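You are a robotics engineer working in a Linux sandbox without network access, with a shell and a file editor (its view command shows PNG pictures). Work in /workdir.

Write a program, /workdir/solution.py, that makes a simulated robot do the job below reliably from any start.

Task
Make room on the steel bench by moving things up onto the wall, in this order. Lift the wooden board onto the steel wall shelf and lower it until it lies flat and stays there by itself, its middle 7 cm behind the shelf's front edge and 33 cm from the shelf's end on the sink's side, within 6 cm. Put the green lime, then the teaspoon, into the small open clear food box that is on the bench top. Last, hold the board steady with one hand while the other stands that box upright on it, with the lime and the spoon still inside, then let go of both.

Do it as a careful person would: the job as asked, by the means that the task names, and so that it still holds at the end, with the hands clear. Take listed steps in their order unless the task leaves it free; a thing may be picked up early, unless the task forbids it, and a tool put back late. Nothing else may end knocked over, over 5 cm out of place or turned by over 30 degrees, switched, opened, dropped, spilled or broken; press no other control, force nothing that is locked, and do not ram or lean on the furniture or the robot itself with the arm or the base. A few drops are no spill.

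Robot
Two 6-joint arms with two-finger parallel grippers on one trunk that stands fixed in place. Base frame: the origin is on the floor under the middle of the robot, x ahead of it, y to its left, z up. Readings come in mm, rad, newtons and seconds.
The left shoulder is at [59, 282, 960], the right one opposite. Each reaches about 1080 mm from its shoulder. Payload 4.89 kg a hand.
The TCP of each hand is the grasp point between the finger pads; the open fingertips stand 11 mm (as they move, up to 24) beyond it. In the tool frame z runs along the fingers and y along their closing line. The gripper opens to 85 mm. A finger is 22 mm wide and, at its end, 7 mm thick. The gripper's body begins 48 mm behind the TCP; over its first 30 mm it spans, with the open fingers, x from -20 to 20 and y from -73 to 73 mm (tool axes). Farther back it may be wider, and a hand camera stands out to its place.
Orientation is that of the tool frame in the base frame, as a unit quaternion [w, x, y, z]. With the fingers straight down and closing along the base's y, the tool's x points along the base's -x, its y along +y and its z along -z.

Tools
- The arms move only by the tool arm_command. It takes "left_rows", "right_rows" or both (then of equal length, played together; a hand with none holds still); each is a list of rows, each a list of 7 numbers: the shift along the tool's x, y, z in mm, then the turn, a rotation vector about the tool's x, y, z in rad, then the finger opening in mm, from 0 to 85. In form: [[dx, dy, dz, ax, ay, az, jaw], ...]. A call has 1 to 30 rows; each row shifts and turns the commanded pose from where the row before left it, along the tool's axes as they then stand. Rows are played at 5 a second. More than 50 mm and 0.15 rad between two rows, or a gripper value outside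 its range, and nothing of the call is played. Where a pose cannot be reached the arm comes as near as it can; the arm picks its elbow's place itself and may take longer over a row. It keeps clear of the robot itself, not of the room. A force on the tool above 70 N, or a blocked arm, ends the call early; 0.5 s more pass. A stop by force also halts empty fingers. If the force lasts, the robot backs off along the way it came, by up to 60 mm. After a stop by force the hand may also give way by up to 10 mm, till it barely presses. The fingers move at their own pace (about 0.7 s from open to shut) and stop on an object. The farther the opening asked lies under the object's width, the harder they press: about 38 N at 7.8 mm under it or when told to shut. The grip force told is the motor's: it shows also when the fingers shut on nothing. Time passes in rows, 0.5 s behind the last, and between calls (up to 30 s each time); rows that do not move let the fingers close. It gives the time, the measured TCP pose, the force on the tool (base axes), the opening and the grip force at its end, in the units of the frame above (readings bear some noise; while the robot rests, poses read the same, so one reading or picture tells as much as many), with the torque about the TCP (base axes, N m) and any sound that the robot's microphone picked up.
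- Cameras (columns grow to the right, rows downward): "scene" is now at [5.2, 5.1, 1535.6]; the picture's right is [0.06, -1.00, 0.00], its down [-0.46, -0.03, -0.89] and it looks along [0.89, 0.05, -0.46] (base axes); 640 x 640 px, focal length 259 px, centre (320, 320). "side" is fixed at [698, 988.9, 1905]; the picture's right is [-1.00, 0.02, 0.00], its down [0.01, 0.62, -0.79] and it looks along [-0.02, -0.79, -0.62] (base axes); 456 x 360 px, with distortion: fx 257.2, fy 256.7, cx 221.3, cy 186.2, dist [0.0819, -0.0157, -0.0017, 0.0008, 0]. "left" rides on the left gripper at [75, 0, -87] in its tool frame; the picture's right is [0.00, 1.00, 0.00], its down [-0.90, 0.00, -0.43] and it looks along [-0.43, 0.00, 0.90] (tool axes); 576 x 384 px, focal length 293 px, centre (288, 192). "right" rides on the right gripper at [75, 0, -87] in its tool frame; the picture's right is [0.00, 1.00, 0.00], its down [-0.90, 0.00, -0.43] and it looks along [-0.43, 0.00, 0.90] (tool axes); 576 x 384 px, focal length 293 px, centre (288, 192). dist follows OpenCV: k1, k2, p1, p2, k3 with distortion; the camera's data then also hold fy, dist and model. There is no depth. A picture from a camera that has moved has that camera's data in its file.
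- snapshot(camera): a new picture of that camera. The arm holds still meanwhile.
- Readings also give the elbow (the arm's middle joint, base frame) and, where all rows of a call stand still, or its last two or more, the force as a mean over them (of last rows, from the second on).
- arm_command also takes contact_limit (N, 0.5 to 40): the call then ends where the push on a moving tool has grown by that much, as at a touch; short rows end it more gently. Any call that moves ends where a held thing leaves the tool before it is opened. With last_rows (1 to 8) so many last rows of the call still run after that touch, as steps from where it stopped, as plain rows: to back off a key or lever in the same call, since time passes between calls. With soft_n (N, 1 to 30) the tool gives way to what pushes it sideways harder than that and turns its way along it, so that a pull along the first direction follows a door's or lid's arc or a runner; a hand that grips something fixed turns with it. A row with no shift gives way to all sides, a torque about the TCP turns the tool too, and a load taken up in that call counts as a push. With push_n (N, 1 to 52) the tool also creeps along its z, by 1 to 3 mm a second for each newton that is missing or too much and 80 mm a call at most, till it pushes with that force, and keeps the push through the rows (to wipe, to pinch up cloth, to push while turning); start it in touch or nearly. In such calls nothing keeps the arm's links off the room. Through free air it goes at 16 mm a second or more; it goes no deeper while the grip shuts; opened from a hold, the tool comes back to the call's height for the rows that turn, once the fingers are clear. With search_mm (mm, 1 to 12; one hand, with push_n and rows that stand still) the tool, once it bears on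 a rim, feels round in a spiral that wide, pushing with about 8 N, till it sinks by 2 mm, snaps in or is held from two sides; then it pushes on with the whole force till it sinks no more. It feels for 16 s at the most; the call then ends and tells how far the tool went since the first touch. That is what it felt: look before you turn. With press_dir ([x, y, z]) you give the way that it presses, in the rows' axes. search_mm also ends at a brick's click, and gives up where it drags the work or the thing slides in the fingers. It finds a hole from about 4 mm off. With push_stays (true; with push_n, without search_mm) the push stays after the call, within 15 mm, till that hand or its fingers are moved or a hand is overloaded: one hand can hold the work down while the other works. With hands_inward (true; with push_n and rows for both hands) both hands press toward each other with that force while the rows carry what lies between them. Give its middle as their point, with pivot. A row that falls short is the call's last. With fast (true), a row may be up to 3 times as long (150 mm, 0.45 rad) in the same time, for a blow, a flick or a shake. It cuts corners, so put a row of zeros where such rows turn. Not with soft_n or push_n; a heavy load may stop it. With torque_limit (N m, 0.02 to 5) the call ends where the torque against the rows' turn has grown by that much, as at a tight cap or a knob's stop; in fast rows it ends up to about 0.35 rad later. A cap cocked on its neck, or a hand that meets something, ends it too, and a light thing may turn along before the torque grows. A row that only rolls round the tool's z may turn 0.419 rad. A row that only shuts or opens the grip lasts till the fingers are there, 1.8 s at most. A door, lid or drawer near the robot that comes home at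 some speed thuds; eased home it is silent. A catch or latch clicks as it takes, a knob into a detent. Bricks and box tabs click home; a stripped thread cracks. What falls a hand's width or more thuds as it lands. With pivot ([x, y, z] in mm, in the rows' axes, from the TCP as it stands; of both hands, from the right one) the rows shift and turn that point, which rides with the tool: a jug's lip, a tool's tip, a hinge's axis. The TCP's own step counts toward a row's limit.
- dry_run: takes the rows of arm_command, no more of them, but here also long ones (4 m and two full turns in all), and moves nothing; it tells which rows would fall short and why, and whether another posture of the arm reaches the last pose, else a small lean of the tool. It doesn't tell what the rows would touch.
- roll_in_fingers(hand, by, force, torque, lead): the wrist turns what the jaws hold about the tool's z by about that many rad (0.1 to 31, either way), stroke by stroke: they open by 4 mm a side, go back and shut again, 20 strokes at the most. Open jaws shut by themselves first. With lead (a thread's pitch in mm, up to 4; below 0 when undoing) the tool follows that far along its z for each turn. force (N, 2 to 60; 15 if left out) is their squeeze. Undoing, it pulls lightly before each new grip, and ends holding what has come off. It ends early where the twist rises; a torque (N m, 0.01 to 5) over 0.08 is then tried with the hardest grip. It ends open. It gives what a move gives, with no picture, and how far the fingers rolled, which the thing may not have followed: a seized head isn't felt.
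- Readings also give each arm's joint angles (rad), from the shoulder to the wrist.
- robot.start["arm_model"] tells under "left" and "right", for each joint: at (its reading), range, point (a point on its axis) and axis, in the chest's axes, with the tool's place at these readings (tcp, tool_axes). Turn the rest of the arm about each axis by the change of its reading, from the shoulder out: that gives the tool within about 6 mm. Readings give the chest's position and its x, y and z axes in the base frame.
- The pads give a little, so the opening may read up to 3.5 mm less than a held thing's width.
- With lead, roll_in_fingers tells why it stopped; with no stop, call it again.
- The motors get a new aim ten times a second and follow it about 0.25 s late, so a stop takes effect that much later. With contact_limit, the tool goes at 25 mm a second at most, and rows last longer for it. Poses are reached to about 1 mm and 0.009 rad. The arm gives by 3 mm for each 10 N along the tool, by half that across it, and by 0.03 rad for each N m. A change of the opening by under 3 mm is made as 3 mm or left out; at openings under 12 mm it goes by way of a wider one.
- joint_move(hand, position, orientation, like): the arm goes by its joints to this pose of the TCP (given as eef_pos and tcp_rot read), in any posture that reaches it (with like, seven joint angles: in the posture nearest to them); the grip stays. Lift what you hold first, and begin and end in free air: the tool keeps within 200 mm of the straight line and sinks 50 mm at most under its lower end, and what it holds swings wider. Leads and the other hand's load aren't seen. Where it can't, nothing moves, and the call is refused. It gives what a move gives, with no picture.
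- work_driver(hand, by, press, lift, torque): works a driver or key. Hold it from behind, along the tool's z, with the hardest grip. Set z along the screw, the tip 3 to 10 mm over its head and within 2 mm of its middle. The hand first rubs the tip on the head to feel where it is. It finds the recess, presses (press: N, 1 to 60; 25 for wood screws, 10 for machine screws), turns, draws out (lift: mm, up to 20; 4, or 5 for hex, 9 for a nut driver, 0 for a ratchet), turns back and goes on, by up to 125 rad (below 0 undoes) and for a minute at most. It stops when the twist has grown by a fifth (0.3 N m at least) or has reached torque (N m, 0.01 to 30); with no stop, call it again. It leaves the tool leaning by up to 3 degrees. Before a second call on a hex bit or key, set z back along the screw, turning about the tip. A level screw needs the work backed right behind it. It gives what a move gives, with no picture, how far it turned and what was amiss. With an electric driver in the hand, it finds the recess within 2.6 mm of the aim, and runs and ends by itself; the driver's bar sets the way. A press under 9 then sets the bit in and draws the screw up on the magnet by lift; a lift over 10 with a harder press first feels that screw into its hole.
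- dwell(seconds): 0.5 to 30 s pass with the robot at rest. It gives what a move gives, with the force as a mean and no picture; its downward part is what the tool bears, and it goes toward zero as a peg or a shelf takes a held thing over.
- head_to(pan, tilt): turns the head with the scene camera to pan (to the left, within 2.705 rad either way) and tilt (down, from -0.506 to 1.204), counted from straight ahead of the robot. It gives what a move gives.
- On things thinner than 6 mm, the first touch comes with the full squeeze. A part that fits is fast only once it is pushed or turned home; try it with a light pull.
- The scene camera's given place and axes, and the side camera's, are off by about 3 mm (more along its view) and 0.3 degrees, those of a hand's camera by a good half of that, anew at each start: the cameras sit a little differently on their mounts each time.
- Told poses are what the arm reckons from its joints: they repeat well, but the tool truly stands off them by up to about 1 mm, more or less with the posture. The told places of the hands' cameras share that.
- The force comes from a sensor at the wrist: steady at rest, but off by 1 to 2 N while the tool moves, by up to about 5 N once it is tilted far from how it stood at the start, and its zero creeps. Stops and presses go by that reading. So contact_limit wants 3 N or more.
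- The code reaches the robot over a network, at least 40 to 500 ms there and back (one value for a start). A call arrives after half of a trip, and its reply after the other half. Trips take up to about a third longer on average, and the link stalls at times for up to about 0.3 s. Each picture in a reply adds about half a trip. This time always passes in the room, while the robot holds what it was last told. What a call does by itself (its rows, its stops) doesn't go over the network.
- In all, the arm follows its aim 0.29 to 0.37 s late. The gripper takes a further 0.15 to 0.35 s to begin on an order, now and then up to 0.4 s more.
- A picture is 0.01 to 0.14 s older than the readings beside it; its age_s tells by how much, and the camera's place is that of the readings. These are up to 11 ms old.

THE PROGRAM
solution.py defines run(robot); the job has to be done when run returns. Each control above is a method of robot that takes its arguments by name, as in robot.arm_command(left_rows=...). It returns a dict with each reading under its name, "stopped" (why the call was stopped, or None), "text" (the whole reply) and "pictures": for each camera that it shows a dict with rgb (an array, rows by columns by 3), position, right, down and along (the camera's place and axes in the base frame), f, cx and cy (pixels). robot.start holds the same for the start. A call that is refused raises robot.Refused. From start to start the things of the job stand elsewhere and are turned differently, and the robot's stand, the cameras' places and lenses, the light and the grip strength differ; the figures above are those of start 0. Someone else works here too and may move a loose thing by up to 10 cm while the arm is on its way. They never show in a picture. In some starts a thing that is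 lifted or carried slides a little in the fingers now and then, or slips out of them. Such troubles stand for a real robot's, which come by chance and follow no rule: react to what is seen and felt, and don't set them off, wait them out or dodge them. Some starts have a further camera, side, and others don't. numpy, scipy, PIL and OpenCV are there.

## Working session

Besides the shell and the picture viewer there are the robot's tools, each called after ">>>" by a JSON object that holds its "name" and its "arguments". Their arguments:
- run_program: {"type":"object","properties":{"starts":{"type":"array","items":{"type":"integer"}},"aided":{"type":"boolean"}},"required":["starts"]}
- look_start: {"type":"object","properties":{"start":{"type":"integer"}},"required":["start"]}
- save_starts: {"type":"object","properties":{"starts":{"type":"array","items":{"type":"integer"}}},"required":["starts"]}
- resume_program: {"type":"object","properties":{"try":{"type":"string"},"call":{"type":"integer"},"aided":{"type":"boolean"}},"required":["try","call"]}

Start 0 reads:
clock: 0.0
left_eef_pos: [513.1, 282.3, 1229.7]
left_tcp_rot: [0.0, 0.0, 1.0, 0.0]
left_wrist_force: [0.0, 0.0, 0.0]
left_moment: [0.0, 0.0, 0.0]
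left_gripper_width: 85.2
left_grasp_force: 0.0
left_joint angles: [0.009, -0.066, 0.0, 1.412, 1.346, 1.571, 0.009]
left_elbow: [32.0, 413.2, 1384.1]
right_eef_pos: [513.0, -281.8, 1229.7]
right_tcp_rot: [0.0, 0.0, 1.0, 0.0]
right_wrist_force: [0.0, 0.0, 0.0]
right_moment: [0.0, 0.0, 0.0]
right_gripper_width: 85.2
right_grasp_force: 0.0
right_joint angles: [0.009, -0.066, 0.0, 1.412, 1.346, 1.571, 0.009]
right_elbow: [31.7, -412.9, 1384.0]
chest position: [0.2, -0.0, 960.0]
chest axes: [[1.0, 0.0, 0.0], [0.0, 1.0, 0.0], [0.0, 0.0, 1.0]]
head pan, tilt: [0.056, 0.48]
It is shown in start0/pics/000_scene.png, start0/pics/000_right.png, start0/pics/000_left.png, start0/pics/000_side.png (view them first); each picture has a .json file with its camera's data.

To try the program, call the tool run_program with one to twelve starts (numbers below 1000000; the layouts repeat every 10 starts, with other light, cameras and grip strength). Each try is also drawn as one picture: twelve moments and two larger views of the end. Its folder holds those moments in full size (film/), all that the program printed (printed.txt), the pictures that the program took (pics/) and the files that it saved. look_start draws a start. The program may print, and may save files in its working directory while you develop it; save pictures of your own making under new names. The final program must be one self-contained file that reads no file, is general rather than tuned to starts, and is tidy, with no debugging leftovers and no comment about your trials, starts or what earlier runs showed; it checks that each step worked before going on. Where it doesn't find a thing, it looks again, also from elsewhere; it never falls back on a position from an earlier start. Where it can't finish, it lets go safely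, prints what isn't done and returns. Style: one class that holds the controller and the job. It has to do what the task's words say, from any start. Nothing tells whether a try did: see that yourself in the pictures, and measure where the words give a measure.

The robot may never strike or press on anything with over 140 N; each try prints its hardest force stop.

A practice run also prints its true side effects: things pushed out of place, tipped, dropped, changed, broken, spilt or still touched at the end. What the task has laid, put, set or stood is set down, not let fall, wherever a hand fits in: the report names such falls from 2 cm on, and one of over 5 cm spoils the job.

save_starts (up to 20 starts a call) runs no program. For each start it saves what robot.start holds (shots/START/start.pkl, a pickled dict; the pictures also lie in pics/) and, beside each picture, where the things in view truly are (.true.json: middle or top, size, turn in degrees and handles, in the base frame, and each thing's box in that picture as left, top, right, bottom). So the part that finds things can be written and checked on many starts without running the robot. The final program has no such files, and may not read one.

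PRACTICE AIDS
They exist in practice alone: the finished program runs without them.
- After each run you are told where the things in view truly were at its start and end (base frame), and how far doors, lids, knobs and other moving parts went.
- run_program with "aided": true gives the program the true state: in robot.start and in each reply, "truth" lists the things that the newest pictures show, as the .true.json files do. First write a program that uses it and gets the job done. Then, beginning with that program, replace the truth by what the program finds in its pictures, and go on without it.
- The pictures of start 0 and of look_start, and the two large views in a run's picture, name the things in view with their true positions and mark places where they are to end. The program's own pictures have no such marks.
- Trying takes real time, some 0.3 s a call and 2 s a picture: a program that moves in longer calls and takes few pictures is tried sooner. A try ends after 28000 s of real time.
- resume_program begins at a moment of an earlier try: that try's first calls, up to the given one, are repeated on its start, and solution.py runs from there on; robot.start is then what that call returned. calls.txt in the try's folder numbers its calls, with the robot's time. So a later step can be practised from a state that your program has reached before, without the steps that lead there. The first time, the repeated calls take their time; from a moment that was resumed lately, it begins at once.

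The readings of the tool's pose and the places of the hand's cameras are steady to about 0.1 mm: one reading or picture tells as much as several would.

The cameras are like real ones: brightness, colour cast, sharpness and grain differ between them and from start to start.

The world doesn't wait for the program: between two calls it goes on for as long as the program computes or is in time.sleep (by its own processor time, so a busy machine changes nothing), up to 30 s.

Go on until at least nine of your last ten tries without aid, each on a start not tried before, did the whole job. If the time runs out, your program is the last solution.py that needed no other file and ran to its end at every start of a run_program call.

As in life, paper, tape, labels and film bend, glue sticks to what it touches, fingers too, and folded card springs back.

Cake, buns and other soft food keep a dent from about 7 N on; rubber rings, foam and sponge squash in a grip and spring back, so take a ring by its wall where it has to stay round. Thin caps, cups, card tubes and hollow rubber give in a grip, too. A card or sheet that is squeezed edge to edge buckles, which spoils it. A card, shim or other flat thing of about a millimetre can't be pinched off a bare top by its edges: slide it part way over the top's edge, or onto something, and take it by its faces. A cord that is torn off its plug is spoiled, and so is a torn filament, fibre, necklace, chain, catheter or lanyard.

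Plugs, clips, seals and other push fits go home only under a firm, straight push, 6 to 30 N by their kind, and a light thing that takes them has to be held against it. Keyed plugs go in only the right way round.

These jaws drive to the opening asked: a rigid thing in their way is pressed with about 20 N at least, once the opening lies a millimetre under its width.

```bash
cd /workdir; ls -laR . | head -50; for f in start0/pics/*.json; do echo $f; cat $f; echo; done; nproc; free -g; python3 -c "import numpy, scipy, cv2, PIL; print(numpy.__version__, scipy.__version__, cv2.__version__, PIL.__version__)"; python3 --version
```

```text
.:
total 16
drwxr-xr-x  4 agent agent 4096 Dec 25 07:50 .
drwxr-xr-x 22 root  root  4096 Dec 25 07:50 ..
drwxr-xr-x  2 agent agent 4096 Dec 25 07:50 pics
drwxr-xr-x  3 agent agent 4096 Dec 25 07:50 start0

./pics:
total 8
drwxr-xr-x 2 agent agent 4096 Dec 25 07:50 .
drwxr-xr-x 4 agent agent 4096 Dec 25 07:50 ..

./start0:
total 12
drwxr-xr-x 3 agent agent 4096 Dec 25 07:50 .
drwxr-xr-x 4 agent agent 4096 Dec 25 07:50 ..
drwxr-xr-x 2 agent agent 4096 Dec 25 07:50 pics

./start0/pics:
total 1488
drwxr-xr-x 2 agent agent   4096 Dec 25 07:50 .
drwxr-xr-x 3 agent agent   4096 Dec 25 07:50 ..
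-rw-r--r-- 1 agent agent    193 Jan  1  1970 000_left.json
-rw-r--r-- 1 agent agent 339755 Jan  1  1970 000_left.png
-rw-r--r-- 1 agent agent    193 Jan  1  1970 000_right.json
-rw-r--r-- 1 agent agent 353564 Jan  1  1970 000_right.png
-rw-r--r-- 1 agent agent    191 Jan  1  1970 000_scene.json
-rw-r--r-- 1 agent agent 553009 Jan  1  1970 000_scene.png
-rw-r--r-- 1 agent agent    275 Jan  1  1970 000_side.json
-rw-r--r-- 1 agent agent 244465 Jan  1  1970 000_side.png
start0/pics/000_left.json
{"position": [437.5, 281.8, 1317.1], "right": [0.0005, 1.0, 0.0008], "down": [0.9022, -0.0008, 0.4312], "along": [0.4312, 0.0005, -0.9022], "f": 292.9, "cx": 288.0, "cy": 192.0, "age_s": 0.081}
start0/pics/000_right.json
{"position": [437.2, -281.0, 1316.3], "right": [0.0009, 1.0, 0.0006], "down": [0.9026, -0.001, 0.4303], "along": [0.4303, 0.0002, -0.9026], "f": 292.9, "cx": 288.0, "cy": 192.0, "age_s": 0.071}
start0/pics/000_scene.json
{"position": [5.2, 5.1, 1535.6], "right": [0.0561, -0.9984, 0.0], "down": [-0.4613, -0.0259, -0.8869], "along": [0.8855, 0.0498, -0.462], "f": 258.7, "cx": 320.0, "cy": 320.0, "age_s": 0.095}
start0/pics/000_side.json
{"position": [698.0, 988.9, 1905.0], "right": [-0.9998, 0.0209, 0.0], "down": [0.0129, 0.6164, -0.7873], "along": [-0.0164, -0.7872, -0.6165], "f": 257.2, "cx": 221.3, "cy": 186.2, "fy": 256.7, "dist": [0.0819, -0.0157, -0.0017, 0.0008, 0], "model": "radial", "age_s": 0.088}
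2
               total        used        free      shared  buff/cache   available
Mem:               3           0           3           0           0           3
Swap:              0           0           0
2.3.5 1.16.1 4.12.0 12.3.0
Python 3.13.15
```

View /workdir/start0/pics/000_scene.png

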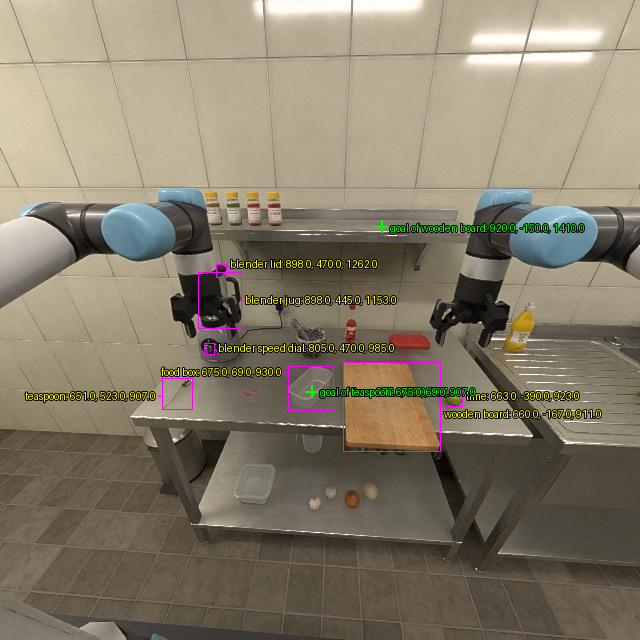

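View /workdir/start0/pics/000_right.png

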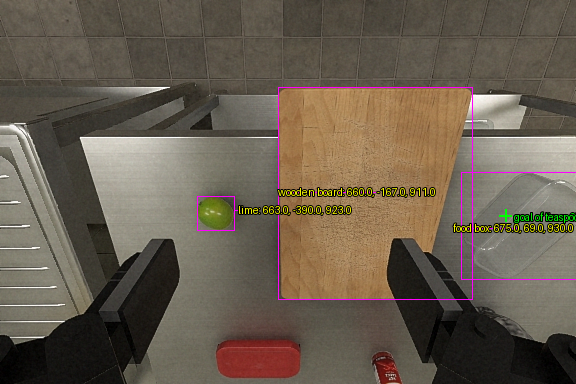

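View /workdir/start0/pics/000_left.png

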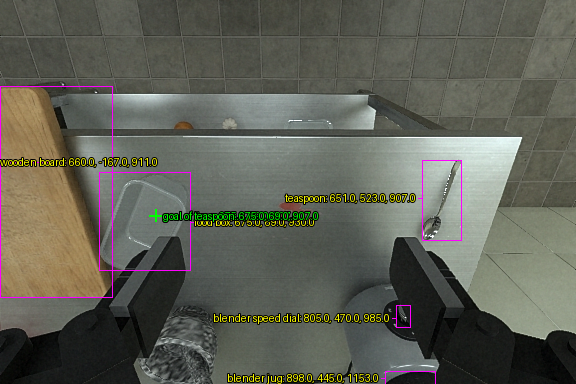

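View /workdir/start0/pics/000_side.png

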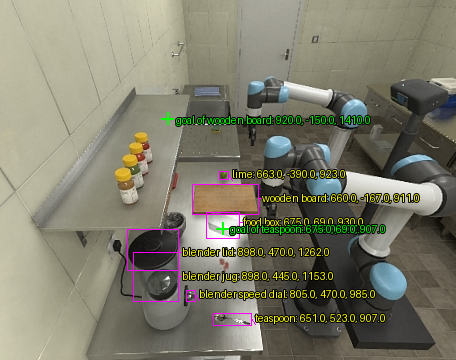

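>>> {"name": "save_starts", "arguments": {"starts": [0,1,2,3,4,5,6,7,8,9,10,11,12,13,14,15,16,17,18,19]}}

```text
shots/0: start.pkl, pics/000_scene.true.json, pics/000_right.true.json, pics/000_left.true.json, pics/000_side.true.json
shots/1: start.pkl, pics/000_scene.true.json, pics/000_right.true.json, pics/000_left.true.json, pics/000_side.true.json
shots/2: start.pkl, pics/000_scene.true.json, pics/000_right.true.json, pics/000_left.true.json, pics/000_side.true.json
shots/3: start.pkl, pics/000_scene.true.json, pics/000_right.true.json, pics/000_left.true.json, pics/000_side.true.json
shots/4: start.pkl, pics/000_scene.true.json, pics/000_right.true.json, pics/000_left.true.json, pics/000_side.true.json
shots/5: start.pkl, pics/000_scene.true.json, pics/000_right.true.json, pics/000_left.true.json, pics/000_side.true.json
shots/6: start.pkl, pics/000_scene.true.json, pics/000_right.true.json, pics/000_left.true.json, pics/000_side.true.json
shots/7: start.pkl, pics/000_scene.true.json, pics/000_right.true.json, pics/000_left.true.json, pics/000_side.true.json
shots/8: start.pkl, pics/000_scene.true.json, pics/000_right.true.json, pics/000_left.true.json, pics/000_side.true.json
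shots/9: start.pkl, pics/000_scene.true.json, pics/000_right.true.json, pics/000_left.true.json, pics/000_side.true.json
shots/10: start.pkl, pics/000_scene.true.json, pics/000_right.true.json, pics/000_left.true.json, pics/000_side.true.json
shots/11: start.pkl, pics/000_scene.true.json, pics/000_right.true.json, pics/000_left.true.json, pics/000_side.true.json
shots/12: start.pkl, pics/000_scene.true.json, pics/000_right.true.json, pics/000_left.true.json, pics/000_side.true.json
shots/13: start.pkl, pics/000_scene.true.json, pics/000_right.true.json, pics/000_left.true.json, pics/000_side.true.json
shots/14: start.pkl, pics/000_scene.true.json, pics/000_right.true.json, pics/000_left.true.json, pics/000_side.true.json
shots/15: start.pkl, pics/000_scene.true.json, pics/000_right.true.json, pics/000_left.true.json, pics/000_side.true.json
shots/16: start.pkl, pics/000_scene.true.json, pics/000_right.true.json, pics/000_left.true.json, pics/000_side.true.json
shots/17: start.pkl, pics/000_scene.true.json, pics/000_right.true.json, pics/000_left.true.json, pics/000_side.true.json
shots/18: start.pkl, pics/000_scene.true.json, pics/000_right.true.json, pics/000_left.true.json, pics/000_side.true.json
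shots/19: start.pkl, pics/000_scene.true.json, pics/000_right.true.json, pics/000_left.true.json, pics/000_side.true.json
```

```bash
cd /workdir; ls shots/0 shots/0/pics; for c in scene right; do cat shots/0/pics/000_$c.true.json; echo; done; python3 -c "
import pickle
d=pickle.load(open('shots/0/start.pkl','rb'))
for k,v in d.items():
    if k=='pictures':
        for c,p in v.items():
            print(c,{kk:(vv if kk!='rgb' else vv.shape) for kk,vv in p.items()})
    else: print(k,repr(v))
"
```

```text
shots/0:
pics
start.pkl

shots/0/pics:
000_left.json
000_left.png
000_left.true.json
000_right.json
000_right.png
000_right.true.json
000_scene.json
000_scene.png
000_scene.true.json
000_side.json
000_side.png
000_side.true.json
{"time_s": 0.0, "things": [{"name": "wooden board", "centre": [660.0, -167.0, 911.0], "size": [360.0, 250.0, 22.0], "yaw": 180.0, "tilt": 0, "foot_top_z": [900.0, 922.0], "box": [343, 362, 440, 451]}, {"name": "wall shelf top", "top": [996.0, 20.0, 1410.0], "size": [992.0, 288.0], "yaw": -90.0}, {"name": "lime", "centre": [663.0, -390.0, 923.0], "size": [59.0, 48.0, 46.0], "yaw": -137.0, "tilt": 0, "foot_top_z": [900.0, 946.0], "box": [443, 390, 462, 406]}, {"name": "food box", "centre": [675.0, 69.0, 930.0], "size": [162.0, 90.0, 61.0], "yaw": -30.0, "tilt": 0, "foot_top_z": [900.0, 961.0], "box": [288, 366, 333, 410]}, {"name": "teaspoon", "centre": [651.0, 523.0, 907.0], "size": [140.0, 29.0, 14.0], "yaw": -11.0, "tilt": 0, "foot_top_z": [900.0, 914.0], "handles": [[632.0, 526.0, 907.0]], "box": [162, 378, 192, 409]}, {"name": "board", "top": [660.0, -167.0, 922.0], "size": [331.0, 225.0], "yaw": 180.0}, {"name": "blender speed dial", "centre": [805.0, 470.0, 985.0], "handles": [[806.0, 470.0, 985.0]], "moves": "turns", "axis": [1.0, 0.0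, -0.06], "pivot": [817.0, 470.0, 984.0], "now": 0.0, "shut_open": [0.0, 120.0], "box": [204, 343, 214, 354]}, {"name": "blender lid", "centre": [898.0, 470.0, 1262.0], "size": [148.0, 144.0, 39.0], "yaw": -90.0, "tilt": 0, "foot_top_z": [1243.0, 1282.0], "handles": [[898.0, 470.0, 1276.0]], "box": [216, 264, 226, 277]}, {"name": "blender jug", "centre": [898.0, 445.0, 1153.0], "size": [190.0, 136.0, 205.0], "yaw": -90.0, "tilt": 0, "foot_top_z": [1050.0, 1255.0], "handles": [[898.0, 362.0, 1177.0]], "box": [198, 272, 241, 328]}]}
{"time_s": 0.0, "things": [{"name": "wooden board", "centre": [660.0, -167.0, 911.0], "size": [360.0, 250.0, 22.0], "yaw": 180.0, "tilt": 0, "foot_top_z": [900.0, 922.0], "box": [278, 87, 472, 299]}, {"name": "wall shelf top", "top": [996.0, 20.0, 1410.0], "size": [992.0, 288.0], "yaw": -90.0}, {"name": "lime", "centre": [663.0, -390.0, 923.0], "size": [59.0, 48.0, 46.0], "yaw": -137.0, "tilt": 0, "foot_top_z": [900.0, 946.0], "box": [197, 196, 234, 230]}, {"name": "food box", "centre": [675.0, 69.0, 930.0], "size": [162.0, 90.0, 61.0], "yaw": -30.0, "tilt": 0, "foot_top_z": [900.0, 961.0], "box": [461, 172, 576, 279]}, {"name": "teaspoon", "centre": [651.0, 523.0, 907.0], "size": [140.0, 29.0, 14.0], "yaw": -11.0, "tilt": 0, "foot_top_z": [900.0, 914.0], "handles": [[632.0, 526.0, 907.0]]}, {"name": "board", "top": [660.0, -167.0, 922.0], "size": [331.0, 225.0], "yaw": 180.0}, {"name": "blender speed dial", "centre": [805.0, 470.0, 985.0], "handles": [[806.0, 470.0, 985.0]], "moves": "turns", "axis": [1.0, 0.0, -0.06], "pivot": [817.0, 470.0, 984.0], "now": 0.0, "shut_open": [0.0, 120.0]}, {"name": "blender lid", "centre": [898.0, 470.0, 1262.0], "size": [148.0, 144.0, 39.0], "yaw": -90.0, "tilt": 0, "foot_top_z": [1243.0, 1282.0], "handles":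 [[898.0, 470.0, 1276.0]]}, {"name": "blender jug", "centre": [898.0, 445.0, 1153.0], "size": [190.0, 136.0, 205.0], "yaw": -90.0, "tilt": 0, "foot_top_z": [1050.0, 1255.0], "handles": [[898.0, 362.0, 1177.0]]}]}
stopped None
text 'clock: 0.0\nleft_eef_pos: [513.1, 282.3, 1229.7]\nleft_tcp_rot: [0.0, 0.0, 1.0, 0.0]\nleft_wrist_force: [0.0, 0.0, 0.0]\nleft_moment: [0.0, 0.0, 0.0]\nleft_gripper_width: 85.2\nleft_grasp_force: 0.0\nleft_joint angles: [0.009, -0.066, 0.0, 1.412, 1.346, 1.571, 0.009]\nleft_elbow: [32.0, 413.2, 1384.1]\nright_eef_pos: [513.0, -281.8, 1229.7]\nright_tcp_rot: [0.0, 0.0, 1.0, 0.0]\nright_wrist_force: [0.0, 0.0, 0.0]\nright_moment: [0.0, 0.0, 0.0]\nright_gripper_width: 85.2\nright_grasp_force: 0.0\nright_joint angles: [0.009, -0.066, 0.0, 1.412, 1.346, 1.571, 0.009]\nright_elbow: [31.7, -412.9, 1384.0]\nchest position: [0.2, -0.0, 960.0]\nchest axes: [[1.0, 0.0, 0.0], [0.0, 1.0, 0.0], [0.0, 0.0, 1.0]]\nhead pan, tilt: [0.056, 0.48]'
clock 0.0
left_eef_pos [513.1, 282.3, 1229.7]
left_tcp_rot [0.0, 0.0, 1.0, 0.0]
left_wrist_force [0.0, 0.0, 0.0]
left_moment [0.0, 0.0, 0.0]
left_gripper_width 85.2
left_grasp_force 0.0
left_joint angles [0.009, -0.066, 0.0, 1.412, 1.346, 1.571, 0.009]
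left_elbow [32.0, 413.2, 1384.1]
right_eef_pos [513.0, -281.8, 1229.7]
right_tcp_rot [0.0, 0.0, 1.0, 0.0]
right_wrist_force [0.0, 0.0, 0.0]
right_moment [0.0, 0.0, 0.0]
right_gripper_width 85.2
right_grasp_force 0.0
right_joint angles [0.009, -0.066, 0.0, 1.412, 1.346, 1.571, 0.009]
right_elbow [31.7, -412.9, 1384.0]
chest position [0.2, -0.0, 960.0]
chest axes [[1.0, 0.0, 0.0], [0.0, 1.0, 0.0], [0.0, 0.0, 1.0]]
head pan, tilt [0.056, 0.48]
scene {'position': array([   5.2,    5.1, 1535.6]), 'right': array([ 0.0561, -0.9984,  0.    ]), 'down': array([-0.4613, -0.0259, -0.8869]), 'along': array([ 0.8855,  0.0498, -0.462 ]), 'f': 258.7, 'cx': 320.0, 'cy': 320.0, 'age_s': 0.095, 'rgb': (640, 640, 3)}
right {'position': array([ 437.2, -281. , 1316.3]), 'right': array([9.e-04, 1.e+00, 6.e-04]), 'down': array([ 0.9026, -0.001 ,  0.4303]), 'along': array([ 4.303e-01,  2.000e-04, -9.026e-01]), 'f': 292.9, 'cx': 288.0, 'cy': 192.0, 'age_s': 0.071, 'rgb': (384, 576, 3)}
left {'position': array([ 437.5,  281.8, 1317.1]), 'right': array([5.e-04, 1.e+00, 8.e-04]), 'down': array([ 9.022e-01, -8.000e-04,  4.312e-01]), 'along': array([ 4.312e-01,  5.000e-04, -9.022e-01]), 'f': 292.9, 'cx': 288.0, 'cy': 192.0, 'age_s': 0.081, 'rgb': (384, 576, 3)}
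side {'position': array([ 698. ,  988.9, 1905. ]), 'right': array([-0.9998,  0.0209,  0.    ]), 'down': array([ 0.0129,  0.6164, -0.7873]), 'along': array([-0.0164, -0.7872, -0.6165]), 'f': 257.2, 'cx': 221.3, 'cy': 186.2, 'fy': 256.7, 'dist': array([ 0.0819, -0.0157, -0.0017,  0.0008,  0.    ]), 'model': 'radial', 'age_s': 0.088, 'rgb': (360, 456, 3)}
arm_model {'left': {'at': [0.0082, -0.06632, 0.0, 1.4118, 1.346, 1.57115, 0.00908], 'range': [[-2.96706, 2.96706], [-1.65806, 1.95477], [0.0, 0.0], [0.03491, 2.86234], [-1.15192, 4.76475], [-2.96706, 2.96706], [-3.05433, 3.05433]], 'point': [[60.0, 420.0, 0.0], [58.9, 282.0, 0.0], [58.9, 282.0, 0.0], [31.8, 413.2, 424.1], [413.9, 410.1, 511.6], [412.8, 283.1, 511.6], [512.9, 282.3, 411.7]], 'axis': [[0.0, 0.0, -1.0], [0.0082, 1.0, 0.0], [0.0, 0.0, 0.0], [0.0082, 1.0, 0.0], [-0.0082, -1.0, 0.0], [1.0, -0.0082, 0.0006], [-0.0006, -0.0003, 1.0]], 'slides': [False, False, False, False, False, False, False], 'tcp': [513.0, 282.3, 269.7], 'tool_axes': [[-1.0, -0.0008, -0.0006], [-0.0008, 1.0, 0.0003], [0.0006, 0.0003, -1.0]]}, 'right': {'at': [0.00873, -0.06615, 0.0, 1.41215, 1.34565, 1.5708, 0.00873], 'range': [[-2.96706, 2.96706], [-1.65806, 1.95477], [0.0, 0.0], [0.03491, 2.86234], [-1.15192, 4.76475], [-2.96706, 2.96706], [-3.05433, 3.05433]], 'point': [[60.0, -420.0, 0.0], [58.8, -282.0, 0.0], [58.8, -282.0, 0.0], [31.9, -413.2, 424.1], [414.0, -409.9, 511.4], [412.9, -282.9, 511.4], [512.8, -282.0, 411.4]], 'axis': [[0.0, 0.0, 1.0], [-0.0088, 1.0, 0.0], [0.0, 0.0, 0.0], [-0.0088, 1.0, 0.0], [0.0088, -1.0, 0.0], [-1.0, -0.0088, 0.0003], [-0.0003, 0.0001, -1.0]], 'slides': [False, False, False, False, False, False, False], 'tcp': [512.8, -282.0, 269.4], 'tool_axes': [[-1.0, -0.0001, 0.0003], [-0.0001, 1.0, 0.0001], [-0.0003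, 0.0001, -1.0]]}}
```

```bash
cd /workdir; python3 -c "
import json,pickle,glob
for s in range(20):
    T={}
    for f in glob.glob(f'shots/{s}/pics/*.true.json'):
        for t in json.load(open(f))['things']: T[t['name']]=t
    d=pickle.load(open(f'shots/{s}/start.pkl','rb'))
    print(s, list(d['pictures']), d['head pan, tilt'], d['left_eef_pos'], d['right_eef_pos'], d['chest position'], [round(d['pictures'][c]['f'],1) for c in d['pictures']])
    for n in T:
        if 'dial' in n or 'lid' in n or n=='board': continue
        t=T[n]; print('    ',n,t.get('centre',t.get('top')),t.get('size'),t.get('yaw'),t.get('foot_top_z',''),t.get('handles',''))
"
```

```text
0 ['scene', 'right', 'left', 'side'] [0.056, 0.48] [513.1, 282.3, 1229.7] [513.0, -281.8, 1229.7] [0.2, -0.0, 960.0] [258.7, 292.9, 292.9, 257.2]
     wooden board [660.0, -167.0, 911.0] [360.0, 250.0, 22.0] 180.0 [900.0, 922.0] 
     wall shelf top [996.0, 20.0, 1410.0] [992.0, 288.0] -90.0  
     lime [663.0, -390.0, 923.0] [59.0, 48.0, 46.0] -137.0 [900.0, 946.0] 
     food box [675.0, 69.0, 930.0] [162.0, 90.0, 61.0] -30.0 [900.0, 961.0] 
     teaspoon [651.0, 523.0, 907.0] [140.0, 29.0, 14.0] -11.0 [900.0, 914.0] [[632.0, 526.0, 907.0]]
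     blender jug [898.0, 445.0, 1153.0] [190.0, 136.0, 205.0] -90.0 [1050.0, 1255.0] [[898.0, 362.0, 1177.0]]
1 ['scene', 'right', 'left', 'side'] [0.058, 0.654] [513.1, 282.0, 1229.4] [512.7, -282.1, 1229.6] [0.0, 0.0, 959.8] [270.1, 292.9, 292.9, 309.7]
     wooden board [410.0, -117.0, 911.0] [360.0, 250.0, 22.0] 180.0 [900.0, 922.0] 
     wall shelf top [746.0, 70.0, 1410.0] [992.0, 288.0] -90.0  
     lime [407.0, -376.0, 923.0] [59.0, 48.0, 46.0] -113.0 [900.0, 946.0] 
     food box [470.0, 118.0, 930.0] [162.0, 90.0, 61.0] 136.0 [900.0, 961.0] 
     teaspoon [421.0, 521.0, 907.0] [140.0, 29.0, 14.0] -24.0 [900.0, 914.0] [[403.0, 529.0, 907.0]]
     blender jug [648.0, 495.0, 1153.0] [190.0, 136.0, 205.0] -90.0 [1050.0, 1255.0] [[648.0, 412.0, 1177.0]]
     chilli jar [698.0, 260.0, 1460.0] [43.0, 43.0, 100.0] -69.0 [1410.0, 1510.0] 
     paprika jar [698.0, 330.0, 1460.0] [43.0, 43.0, 100.0] -76.0 [1410.0, 1510.0] 
     pestle [675.0, 174.0, 994.0] [151.0, 39.0, 39.0] -94.0 [918.0, 1069.0] [[676.0, 192.0, 1018.0]]
     oregano jar [698.0, 400.0, 1460.0] [43.0, 43.0, 100.0] -83.0 [1410.0, 1510.0] 
     blender drive [648.0, 520.0, 1046.0] None None  
2 ['scene', 'right', 'left', 'side'] [0.063, 0.71] [383.3, 282.1, 1229.9] [383.7, -281.7, 1229.5] [0.1, -0.1, 960.0] [263.8, 292.9, 292.9, 277.7]
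     wooden board [360.0, -117.0, 911.0] [360.0, 250.0, 22.0] 180.0 [900.0, 922.0] 
     wall shelf top [696.0, 70.0, 1410.0] [992.0, 288.0] -90.0  
     lime [547.0, -421.0, 923.0] [59.0, 48.0, 46.0] -88.0 [900.0, 946.0] 
     food box [332.0, 157.0, 930.0] [162.0, 90.0, 61.0] 75.0 [900.0, 961.0] 
     teaspoon [406.0, 460.0, 907.0] [140.0, 29.0, 14.0] -75.0 [900.0, 914.0] [[401.0, 479.0, 907.0]]
     blender jug [598.0, 495.0, 1153.0] [190.0, 136.0, 205.0] -90.0 [1050.0, 1255.0] [[598.0, 412.0, 1177.0]]
     chilli jar [648.0, 260.0, 1460.0] [43.0, 43.0, 100.0] -69.0 [1410.0, 1510.0] 
     paprika jar [648.0, 330.0, 1460.0] [43.0, 43.0, 100.0] -76.0 [1410.0, 1510.0] 
     pestle [625.0, 174.0, 994.0] [151.0, 39.0, 39.0] -94.0 [918.0, 1069.0] [[626.0, 192.0, 1018.0]]
     oregano jar [648.0, 400.0, 1460.0] [43.0, 43.0, 100.0] -83.0 [1410.0, 1510.0] 
     cumin jar [648.0, 470.0, 1460.0] [43.0, 43.0, 100.0] -90.0 [1410.0, 1510.0] 
3 ['scene', 'right', 'left', 'side'] [0.129, 0.675] [512.9, 282.1, 1229.5] [512.7, -281.9, 1229.5] [0.1, 0.2, 960.0] [274.5, 292.9, 292.9, 280.4]
     wooden board [410.0, -67.0, 911.0] [360.0, 250.0, 22.0] 180.0 [900.0, 922.0] 
     wall shelf top [746.0, 120.0, 1410.0] [992.0, 288.0] -90.0  
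     lime [386.0, -347.0, 923.0] [59.0, 48.0, 46.0] -73.0 [900.0, 946.0] 
     food box [339.0, 427.0, 930.0] [162.0, 90.0, 61.0] -80.0 [900.0, 961.0] 
     teaspoon [508.0, 358.0, 907.0] [140.0, 29.0, 14.0] 81.0 [900.0, 914.0] [[505.0, 339.0, 907.0]]
     chilli jar [698.0, 310.0, 1460.0] [43.0, 43.0, 100.0] -69.0 [1410.0, 1510.0] 
     pestle [675.0, 224.0, 994.0] [151.0, 39.0, 39.0] -94.0 [918.0, 1069.0] [[676.0, 242.0, 1018.0]]
     paprika jar [698.0, 380.0, 1460.0] [43.0, 43.0, 100.0] -76.0 [1410.0, 1510.0] 
     blender jug [648.0, 545.0, 1153.0] [190.0, 136.0, 205.0] -90.0 [1050.0, 1255.0] [[648.0, 462.0, 1177.0]]
     oregano jar [698.0, 450.0, 1460.0] [43.0, 43.0, 100.0] -83.0 [1410.0, 1510.0] 
     mortar [672.0, 190.0, 945.0] [130.0, 127.0, 90.0] -120.0 [900.0, 990.0] 
     blender drive [648.0, 570.0, 1046.0] None None  
4 ['scene', 'right', 'left', 'side'] [0.066, 0.648] [512.8, 282.0, 1229.1] [512.6, -281.3, 1229.6] [0.0, -0.0, 960.1] [279.1, 292.9, 292.9, 300.1]
     wooden board [410.0, -117.0, 911.0] [360.0, 250.0, 22.0] 180.0 [900.0, 922.0] 
     wall shelf top [746.0, 70.0, 1410.0] [992.0, 288.0] -90.0  
     lime [560.0, -446.0, 923.0] [59.0, 48.0, 46.0] -57.0 [900.0, 946.0] 
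     food box [557.0, 372.0, 930.0] [162.0, 90.0, 61.0] -177.0 [900.0, 961.0] 
     teaspoon [481.0, 157.0, 907.0] [140.0, 29.0, 14.0] -129.0 [900.0, 914.0] [[493.0, 172.0, 907.0]]
     blender jug [648.0, 495.0, 1153.0] [190.0, 136.0, 205.0] -90.0 [1050.0, 1255.0] [[648.0, 412.0, 1177.0]]
     chilli jar [698.0, 260.0, 1460.0] [43.0, 43.0, 100.0] -69.0 [1410.0, 1510.0] 
     paprika jar [698.0, 330.0, 1460.0] [43.0, 43.0, 100.0] -76.0 [1410.0, 1510.0] 
     pestle [675.0, 174.0, 994.0] [151.0, 39.0, 39.0] -94.0 [918.0, 1069.0] [[676.0, 192.0, 1018.0]]
     oregano jar [698.0, 400.0, 1460.0] [43.0, 43.0, 100.0] -83.0 [1410.0, 1510.0] 
     blender drive [648.0, 520.0, 1046.0] None None  
5 ['scene', 'right', 'left', 'side'] [0.021, 0.646] [512.1, 281.9, 1229.2] [512.9, -282.0, 1229.4] [0.1, 0.3, 960.2] [243.9, 292.9, 292.9, 329.5]
     wooden board [410.0, -117.0, 911.0] [360.0, 250.0, 22.0] 180.0 [900.0, 922.0] 
     wall shelf top [746.0, 70.0, 1410.0] [992.0, 288.0] -90.0  
     lime [331.0, -505.0, 923.0] [59.0, 48.0, 46.0] 79.0 [900.0, 946.0] 
     food box [464.0, 240.0, 930.0] [162.0, 90.0, 61.0] 16.0 [900.0, 961.0] 
     teaspoon [646.0, 355.0, 907.0] [140.0, 29.0, 14.0] 35.0 [900.0, 914.0] [[630.0, 344.0, 907.0]]
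     blender jug [648.0, 495.0, 1153.0] [190.0, 136.0, 205.0] -90.0 [1050.0, 1255.0] [[648.0, 412.0, 1177.0]]
     chilli jar [698.0, 260.0, 1460.0] [43.0, 43.0, 100.0] -69.0 [1410.0, 1510.0] 
     paprika jar [698.0, 330.0, 1460.0] [43.0, 43.0, 100.0] -76.0 [1410.0, 1510.0] 
     pestle [675.0, 174.0, 994.0] [151.0, 39.0, 39.0] -94.0 [918.0, 1069.0] [[676.0, 192.0, 1018.0]]
     oregano jar [698.0, 400.0, 1460.0] [43.0, 43.0, 100.0] -83.0 [1410.0, 1510.0] 
     blender drive [648.0, 520.0, 1046.0] None None  
6 ['scene', 'right', 'left', 'side'] [0.049, 0.565] [512.7, 281.8, 1229.2] [512.5, -282.4, 1229.2] [-0.1, -0.1, 960.1] [255.8, 292.9, 292.9, 293.8]
     wooden board [510.0, -117.0, 911.0] [360.0, 250.0, 22.0] 180.0 [900.0, 922.0] 
     wall shelf top [846.0, 70.0, 1410.0] [992.0, 288.0] -90.0  
     lime [498.0, -439.0, 923.0] [59.0, 48.0, 46.0] 140.0 [900.0, 946.0] 
     food box [475.0, 281.0, 930.0] [162.0, 90.0, 61.0] 64.0 [900.0, 961.0] 
     teaspoon [515.0, 486.0, 907.0] [140.0, 29.0, 14.0] 11.0 [900.0, 914.0] [[496.0, 482.0, 907.0]]
     blender jug [748.0, 495.0, 1153.0] [190.0, 136.0, 205.0] -90.0 [1050.0, 1255.0] [[748.0, 412.0, 1177.0]]
     chilli jar [798.0, 260.0, 1460.0] [43.0, 43.0, 100.0] -69.0 [1410.0, 1510.0] 
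     paprika jar [798.0, 330.0, 1460.0] [43.0, 43.0, 100.0] -76.0 [1410.0, 1510.0] 
     pestle [775.0, 174.0, 994.0] [151.0, 39.0, 39.0] -94.0 [918.0, 1069.0] [[776.0, 192.0, 1018.0]]
     oregano jar [798.0, 400.0, 1460.0] [43.0, 43.0, 100.0] -83.0 [1410.0, 1510.0] 
     cumin jar [798.0, 470.0, 1460.0] [43.0, 43.0, 100.0] -90.0 [1410.0, 1510.0] 
7 ['scene', 'right', 'left', 'side'] [0.08, 0.651] [513.1, 281.9, 1229.3] [512.6, -282.2, 1229.6] [-0.1, -0.1, 960.1] [279.4, 292.9, 292.9, 485.4]
     wooden board [410.0, -117.0, 911.0] [360.0, 250.0, 22.0] 180.0 [900.0, 922.0] 
     wall shelf top [746.0, 70.0, 1410.0] [992.0, 288.0] -90.0  
     lime [566.0, -315.0, 923.0] [59.0, 48.0, 46.0] -45.0 [900.0, 946.0] 
     food box [476.0, 176.0, 930.0] [162.0, 90.0, 61.0] 179.0 [900.0, 961.0] 
     teaspoon [490.0, 471.0, 907.0] [140.0, 29.0, 14.0] -135.0 [900.0, 914.0] [[504.0, 485.0, 907.0]]
     blender jug [648.0, 495.0, 1153.0] [190.0, 136.0, 205.0] -90.0 [1050.0, 1255.0] [[648.0, 412.0, 1177.0]]
     chilli jar [698.0, 260.0, 1460.0] [43.0, 43.0, 100.0] -69.0 [1410.0, 1510.0] 
     paprika jar [698.0, 330.0, 1460.0] [43.0, 43.0, 100.0] -76.0 [1410.0, 1510.0] 
     pestle [675.0, 174.0, 994.0] [151.0, 39.0, 39.0] -94.0 [918.0, 1069.0] [[676.0, 192.0, 1018.0]]
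     oregano jar [698.0, 400.0, 1460.0] [43.0, 43.0, 100.0] -83.0 [1410.0, 1510.0] 
     blender drive [648.0, 520.0, 1046.0] None None  
8 ['scene', 'right', 'left', 'side'] [0.059, 0.642] [512.7, 281.9, 1228.9] [512.8, -281.8, 1230.1] [0.1, -0.0, 960.0] [275.1, 292.9, 292.9, 279.1]
     wooden board [460.0, -117.0, 911.0] [360.0, 250.0, 22.0] 180.0 [900.0, 922.0] 
     wall shelf top [796.0, 70.0, 1410.0] [992.0, 288.0] -90.0  
     lime [448.0, -447.0, 923.0] [59.0, 48.0, 46.0] -2.0 [900.0, 946.0] 
     food box [467.0, 367.0, 930.0] [162.0, 90.0, 61.0] -146.0 [900.0, 961.0] 
     teaspoon [693.0, 327.0, 907.0] [140.0, 29.0, 14.0] 26.0 [900.0, 914.0] [[676.0, 318.0, 907.0]]
     blender jug [698.0, 495.0, 1153.0] [190.0, 136.0, 205.0] -90.0 [1050.0, 1255.0] [[698.0, 412.0, 1177.0]]
     chilli jar [748.0, 260.0, 1460.0] [43.0, 43.0, 100.0] -69.0 [1410.0, 1510.0] 
     paprika jar [748.0, 330.0, 1460.0] [43.0, 43.0, 100.0] -76.0 [1410.0, 1510.0] 
     pestle [725.0, 174.0, 994.0] [151.0, 39.0, 39.0] -94.0 [918.0, 1069.0] [[726.0, 192.0, 1018.0]]
     oregano jar [748.0, 400.0, 1460.0] [43.0, 43.0, 100.0] -83.0 [1410.0, 1510.0] 
     blender drive [698.0, 520.0, 1046.0] None None  
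9 ['scene', 'right', 'left', 'side'] [-0.024, 0.543] [512.3, 282.1, 1229.3] [512.8, -282.0, 1229.4] [-0.0, -0.1, 960.1] [321.9, 292.9, 292.9, 332.6]
     wooden board [610.0, -217.0, 911.0] [360.0, 250.0, 22.0] 180.0 [900.0, 922.0] 
     wall shelf top [946.0, -30.0, 1410.0] [992.0, 288.0] -90.0  
     lime [856.0, -431.0, 923.0] [59.0, 48.0, 46.0] 59.0 [900.0, 946.0] 
     food box [626.0, 183.0, 930.0] [162.0, 90.0, 61.0] 37.0 [900.0, 961.0] 
     teaspoon [614.0, 433.0, 907.0] [140.0, 29.0, 14.0] 53.0 [900.0, 914.0] [[603.0, 417.0, 907.0]]
     blender jug [848.0, 395.0, 1153.0] [190.0, 136.0, 205.0] -90.0 [1050.0, 1255.0] [[848.0, 312.0, 1177.0]]
     blender drive [848.0, 420.0, 1046.0] None None  
     blender [848.0, 420.0, 975.0] [170.0, 170.0, 150.0] -90.0 [900.0, 1050.0] 
     oregano jar [898.0, 300.0, 1460.0] [43.0, 43.0, 100.0] -83.0 [1410.0, 1510.0] 
     paprika jar [898.0, 230.0, 1460.0] [43.0, 43.0, 100.0] -76.0 [1410.0, 1510.0] 
10 ['scene', 'right', 'left', 'side'] [0.059, 0.48] [513.0, 281.9, 1229.3] [512.9, -282.0, 1229.5] [-0.1, -0.0, 960.0] [327.4, 292.9, 292.9, 293.1]
     wooden board [660.0, -167.0, 911.0] [360.0, 250.0, 22.0] 180.0 [900.0, 922.0] 
     wall shelf top [996.0, 20.0, 1410.0] [992.0, 288.0] -90.0  
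     lime [663.0, -390.0, 923.0] [59.0, 48.0, 46.0] -137.0 [900.0, 946.0] 
     food box [675.0, 69.0, 930.0] [162.0, 90.0, 61.0] -30.0 [900.0, 961.0] 
     teaspoon [651.0, 523.0, 907.0] [140.0, 29.0, 14.0] -11.0 [900.0, 914.0] [[632.0, 526.0, 907.0]]
     blender jug [898.0, 445.0, 1153.0] [190.0, 136.0, 205.0] -90.0 [1050.0, 1255.0] [[898.0, 362.0, 1177.0]]
11 ['scene', 'right', 'left', 'side'] [0.08, 0.675] [512.9, 281.9, 1229.8] [512.5, -281.6, 1230.2] [-0.0, -0.2, 959.9] [283.5, 292.9, 292.9, 407.0]
     wooden board [410.0, -117.0, 911.0] [360.0, 250.0, 22.0] 180.0 [900.0, 922.0] 
     wall shelf top [746.0, 70.0, 1410.0] [992.0, 288.0] -90.0  
     lime [407.0, -376.0, 923.0] [59.0, 48.0, 46.0] -113.0 [900.0, 946.0] 
     food box [470.0, 118.0, 930.0] [162.0, 90.0, 61.0] 136.0 [900.0, 961.0] 
     teaspoon [421.0, 521.0, 907.0] [140.0, 29.0, 14.0] -24.0 [900.0, 914.0] [[403.0, 529.0, 907.0]]
     blender jug [648.0, 495.0, 1153.0] [190.0, 136.0, 205.0] -90.0 [1050.0, 1255.0] [[648.0, 412.0, 1177.0]]
     chilli jar [698.0, 260.0, 1460.0] [43.0, 43.0, 100.0] -69.0 [1410.0, 1510.0] 
     paprika jar [698.0, 330.0, 1460.0] [43.0, 43.0, 100.0] -76.0 [1410.0, 1510.0] 
     pestle [675.0, 174.0, 994.0] [151.0, 39.0, 39.0] -94.0 [918.0, 1069.0] [[676.0, 192.0, 1018.0]]
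     oregano jar [698.0, 400.0, 1460.0] [43.0, 43.0, 100.0] -83.0 [1410.0, 1510.0] 
     blender drive [648.0, 520.0, 1046.0] None None  
12 ['scene', 'right', 'left', 'side'] [0.077, 0.686] [383.8, 282.8, 1230.0] [383.1, -282.1, 1229.5] [0.0, 0.1, 960.1] [259.3, 292.9, 292.9, 283.5]
     wooden board [360.0, -117.0, 911.0] [360.0, 250.0, 22.0] 180.0 [900.0, 922.0] 
     wall shelf top [696.0, 70.0, 1410.0] [992.0, 288.0] -90.0  
     lime [547.0, -421.0, 923.0] [59.0, 48.0, 46.0] -88.0 [900.0, 946.0] 
     food box [332.0, 157.0, 930.0] [162.0, 90.0, 61.0] 75.0 [900.0, 961.0] 
     teaspoon [406.0, 460.0, 907.0] [140.0, 29.0, 14.0] -75.0 [900.0, 914.0] [[401.0, 479.0, 907.0]]
     blender jug [598.0, 495.0, 1153.0] [190.0, 136.0, 205.0] -90.0 [1050.0, 1255.0] [[598.0, 412.0, 1177.0]]
     chilli jar [648.0, 260.0, 1460.0] [43.0, 43.0, 100.0] -69.0 [1410.0, 1510.0] 
     paprika jar [648.0, 330.0, 1460.0] [43.0, 43.0, 100.0] -76.0 [1410.0, 1510.0] 
     pestle [625.0, 174.0, 994.0] [151.0, 39.0, 39.0] -94.0 [918.0, 1069.0] [[626.0, 192.0, 1018.0]]
     oregano jar [648.0, 400.0, 1460.0] [43.0, 43.0, 100.0] -83.0 [1410.0, 1510.0] 
     blender drive [598.0, 520.0, 1046.0] None None  
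13 ['scene', 'right', 'left', 'side'] [0.099, 0.665] [513.3, 282.1, 1229.9] [512.3, -281.9, 1229.0] [-0.0, -0.0, 960.0] [266.7, 292.9, 292.9, 485.4]
     wooden board [410.0, -67.0, 911.0] [360.0, 250.0, 22.0] 180.0 [900.0, 922.0] 
     wall shelf top [746.0, 120.0, 1410.0] [992.0, 288.0] -90.0  
     lime [386.0, -347.0, 923.0] [59.0, 48.0, 46.0] -73.0 [900.0, 946.0] 
     food box [339.0, 427.0, 930.0] [162.0, 90.0, 61.0] -80.0 [900.0, 961.0] 
     teaspoon [508.0, 358.0, 907.0] [140.0, 29.0, 14.0] 81.0 [900.0, 914.0] [[505.0, 339.0, 907.0]]
     chilli jar [698.0, 310.0, 1460.0] [43.0, 43.0, 100.0] -69.0 [1410.0, 1510.0] 
     pestle [675.0, 224.0, 994.0] [151.0, 39.0, 39.0] -94.0 [918.0, 1069.0] [[676.0, 242.0, 1018.0]]
     paprika jar [698.0, 380.0, 1460.0] [43.0, 43.0, 100.0] -76.0 [1410.0, 1510.0] 
     blender jug [648.0, 545.0, 1153.0] [190.0, 136.0, 205.0] -90.0 [1050.0, 1255.0] [[648.0, 462.0, 1177.0]]
     oregano jar [698.0, 450.0, 1460.0] [43.0, 43.0, 100.0] -83.0 [1410.0, 1510.0] 
     mortar [672.0, 190.0, 945.0] [130.0, 127.0, 90.0] -120.0 [900.0, 990.0] 
     blender drive [648.0, 570.0, 1046.0] None None  
14 ['scene', 'right', 'left', 'side'] [0.072, 0.646] [512.2, 282.4, 1230.2] [512.3, -281.9, 1229.2] [0.0, 0.2, 960.0] [276.0, 292.9, 292.9, 334.0]
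     wooden board [410.0, -117.0, 911.0] [360.0, 250.0, 22.0] 180.0 [900.0, 922.0] 
     wall shelf top [746.0, 70.0, 1410.0] [992.0, 288.0] -90.0  
     lime [560.0, -446.0, 923.0] [59.0, 48.0, 46.0] -57.0 [900.0, 946.0] 
     food box [557.0, 372.0, 930.0] [162.0, 90.0, 61.0] -177.0 [900.0, 961.0] 
     teaspoon [481.0, 157.0, 907.0] [140.0, 29.0, 14.0] -129.0 [900.0, 914.0] [[493.0, 172.0, 907.0]]
     blender jug [648.0, 495.0, 1153.0] [190.0, 136.0, 205.0] -90.0 [1050.0, 1255.0] [[648.0, 412.0, 1177.0]]
     chilli jar [698.0, 260.0, 1460.0] [43.0, 43.0, 100.0] -69.0 [1410.0, 1510.0] 
     paprika jar [698.0, 330.0, 1460.0] [43.0, 43.0, 100.0] -76.0 [1410.0, 1510.0] 
     pestle [675.0, 174.0, 994.0] [151.0, 39.0, 39.0] -94.0 [918.0, 1069.0] [[676.0, 192.0, 1018.0]]
     oregano jar [698.0, 400.0, 1460.0] [43.0, 43.0, 100.0] -83.0 [1410.0, 1510.0] 
     blender drive [648.0, 520.0, 1046.0] None None  
15 ['scene', 'right', 'left', 'side'] [0.03, 0.672] [512.5, 282.2, 1229.5] [512.8, -282.0, 1229.6] [-0.0, -0.1, 959.9] [255.5, 292.9, 292.9, 297.2]
     wooden board [410.0, -117.0, 911.0] [360.0, 250.0, 22.0] 180.0 [900.0, 922.0] 
     wall shelf top [746.0, 70.0, 1410.0] [992.0, 288.0] -90.0  
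     lime [331.0, -505.0, 923.0] [59.0, 48.0, 46.0] 79.0 [900.0, 946.0] 
     food box [464.0, 240.0, 930.0] [162.0, 90.0, 61.0] 16.0 [900.0, 961.0] 
     teaspoon [646.0, 355.0, 907.0] [140.0, 29.0, 14.0] 35.0 [900.0, 914.0] [[630.0, 344.0, 907.0]]
     blender jug [648.0, 495.0, 1153.0] [190.0, 136.0, 205.0] -90.0 [1050.0, 1255.0] [[648.0, 412.0, 1177.0]]
     chilli jar [698.0, 260.0, 1460.0] [43.0, 43.0, 100.0] -69.0 [1410.0, 1510.0] 
     paprika jar [698.0, 330.0, 1460.0] [43.0, 43.0, 100.0] -76.0 [1410.0, 1510.0] 
     pestle [675.0, 174.0, 994.0] [151.0, 39.0, 39.0] -94.0 [918.0, 1069.0] [[676.0, 192.0, 1018.0]]
     oregano jar [698.0, 400.0, 1460.0] [43.0, 43.0, 100.0] -83.0 [1410.0, 1510.0] 
     blender drive [648.0, 520.0, 1046.0] None None  
16 ['scene', 'right', 'left', 'side'] [0.073, 0.599] [512.7, 282.1, 1229.6] [512.2, -281.9, 1229.5] [-0.1, -0.0, 960.0] [296.5, 292.9, 292.9, 295.4]
     wooden board [510.0, -117.0, 911.0] [360.0, 250.0, 22.0] 180.0 [900.0, 922.0] 
     wall shelf top [846.0, 70.0, 1410.0] [992.0, 288.0] -90.0  
     lime [498.0, -439.0, 923.0] [59.0, 48.0, 46.0] 140.0 [900.0, 946.0] 
     food box [475.0, 281.0, 930.0] [162.0, 90.0, 61.0] 64.0 [900.0, 961.0] 
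     teaspoon [515.0, 486.0, 907.0] [140.0, 29.0, 14.0] 11.0 [900.0, 914.0] [[496.0, 482.0, 907.0]]
     blender jug [748.0, 495.0, 1153.0] [190.0, 136.0, 205.0] -90.0 [1050.0, 1255.0] [[748.0, 412.0, 1177.0]]
     chilli jar [798.0, 260.0, 1460.0] [43.0, 43.0, 100.0] -69.0 [1410.0, 1510.0] 
     paprika jar [798.0, 330.0, 1460.0] [43.0, 43.0, 100.0] -76.0 [1410.0, 1510.0] 
     pestle [775.0, 174.0, 994.0] [151.0, 39.0, 39.0] -94.0 [918.0, 1069.0] [[776.0, 192.0, 1018.0]]
     oregano jar [798.0, 400.0, 1460.0] [43.0, 43.0, 100.0] -83.0 [1410.0, 1510.0] 
     cumin jar [798.0, 470.0, 1460.0] [43.0, 43.0, 100.0] -90.0 [1410.0, 1510.0] 
17 ['scene', 'right', 'left', 'side'] [0.073, 0.653] [512.6, 281.2, 1229.2] [512.9, -282.1, 1229.8] [0.0, -0.0, 960.0] [282.2, 292.9, 292.9, 282.8]
     wooden board [410.0, -117.0, 911.0] [360.0, 250.0, 22.0] 180.0 [900.0, 922.0] 
     wall shelf top [746.0, 70.0, 1410.0] [992.0, 288.0] -90.0  
     lime [566.0, -315.0, 923.0] [59.0, 48.0, 46.0] -45.0 [900.0, 946.0] 
     food box [476.0, 176.0, 930.0] [162.0, 90.0, 61.0] 179.0 [900.0, 961.0] 
     teaspoon [490.0, 471.0, 907.0] [140.0, 29.0, 14.0] -135.0 [900.0, 914.0] [[504.0, 485.0, 907.0]]
     blender jug [648.0, 495.0, 1153.0] [190.0, 136.0, 205.0] -90.0 [1050.0, 1255.0] [[648.0, 412.0, 1177.0]]
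     chilli jar [698.0, 260.0, 1460.0] [43.0, 43.0, 100.0] -69.0 [1410.0, 1510.0] 
     paprika jar [698.0, 330.0, 1460.0] [43.0, 43.0, 100.0] -76.0 [1410.0, 1510.0] 
     pestle [675.0, 174.0, 994.0] [151.0, 39.0, 39.0] -94.0 [918.0, 1069.0] [[676.0, 192.0, 1018.0]]
     oregano jar [698.0, 400.0, 1460.0] [43.0, 43.0, 100.0] -83.0 [1410.0, 1510.0] 
     blender drive [648.0, 520.0, 1046.0] None None  
18 ['scene', 'right', 'left', 'side'] [0.059, 0.611] [512.9, 281.8, 1229.4] [512.5, -282.2, 1229.6] [0.0, 0.0, 959.9] [267.8, 292.9, 292.9, 294.6]
     wooden board [460.0, -117.0, 911.0] [360.0, 250.0, 22.0] 180.0 [900.0, 922.0] 
     wall shelf top [796.0, 70.0, 1410.0] [992.0, 288.0] -90.0  
     lime [448.0, -447.0, 923.0] [59.0, 48.0, 46.0] -2.0 [900.0, 946.0] 
     food box [467.0, 367.0, 930.0] [162.0, 90.0, 61.0] -146.0 [900.0, 961.0] 
     teaspoon [693.0, 327.0, 907.0] [140.0, 29.0, 14.0] 26.0 [900.0, 914.0] [[676.0, 318.0, 907.0]]
     blender jug [698.0, 495.0, 1153.0] [190.0, 136.0, 205.0] -90.0 [1050.0, 1255.0] [[698.0, 412.0, 1177.0]]
     chilli jar [748.0, 260.0, 1460.0] [43.0, 43.0, 100.0] -69.0 [1410.0, 1510.0] 
     paprika jar [748.0, 330.0, 1460.0] [43.0, 43.0, 100.0] -76.0 [1410.0, 1510.0] 
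     pestle [725.0, 174.0, 994.0] [151.0, 39.0, 39.0] -94.0 [918.0, 1069.0] [[726.0, 192.0, 1018.0]]
     oregano jar [748.0, 400.0, 1460.0] [43.0, 43.0, 100.0] -83.0 [1410.0, 1510.0] 
     blender drive [698.0, 520.0, 1046.0] None None  
19 ['scene', 'right', 'left', 'side'] [-0.012, 0.522] [512.6, 281.9, 1229.7] [513.0, -282.4, 1229.1] [-0.0, 0.0, 959.8] [269.9, 292.9, 292.9, 302.4]
     wooden board [610.0, -217.0, 911.0] [360.0, 250.0, 22.0] 180.0 [900.0, 922.0] 
     wall shelf top [946.0, -30.0, 1410.0] [992.0, 288.0] -90.0  
     lime [856.0, -431.0, 923.0] [59.0, 48.0, 46.0] 59.0 [900.0, 946.0] 
     food box [626.0, 183.0, 930.0] [162.0, 90.0, 61.0] 37.0 [900.0, 961.0] 
     teaspoon [614.0, 433.0, 907.0] [140.0, 29.0, 14.0] 53.0 [900.0, 914.0] [[603.0, 417.0, 907.0]]
     blender jug [848.0, 395.0, 1153.0] [190.0, 136.0, 205.0] -90.0 [1050.0, 1255.0] [[848.0, 312.0, 1177.0]]
     blender drive [848.0, 420.0, 1046.0] None None  
     blender [848.0, 420.0, 975.0] [170.0, 170.0, 150.0] -90.0 [900.0, 1050.0] 
     oregano jar [898.0, 300.0, 1460.0] [43.0, 43.0, 100.0] -83.0 [1410.0, 1510.0] 
     paprika jar [898.0, 230.0, 1460.0] [43.0, 43.0, 100.0] -76.0 [1410.0, 1510.0] 
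```

```bash
cd /workdir; mkdir -p dev; python3 -c "
import pickle, numpy as np
from PIL import Image
ims=[pickle.load(open(f'shots/{s}/start.pkl','rb'))['pictures']['scene']['rgb'][130:530] for s in range(10)]
Image.fromarray(np.vstack([np.hstack(ims[0:2]),np.hstack(ims[2:4]),np.hstack(ims[4:6])])).save('dev/m0.png')
Image.fromarray(np.vstack([np.hstack(ims[6:8]),np.hstack(ims[8:10])])).save('dev/m1.png')
"
```

```text
(no output)
```

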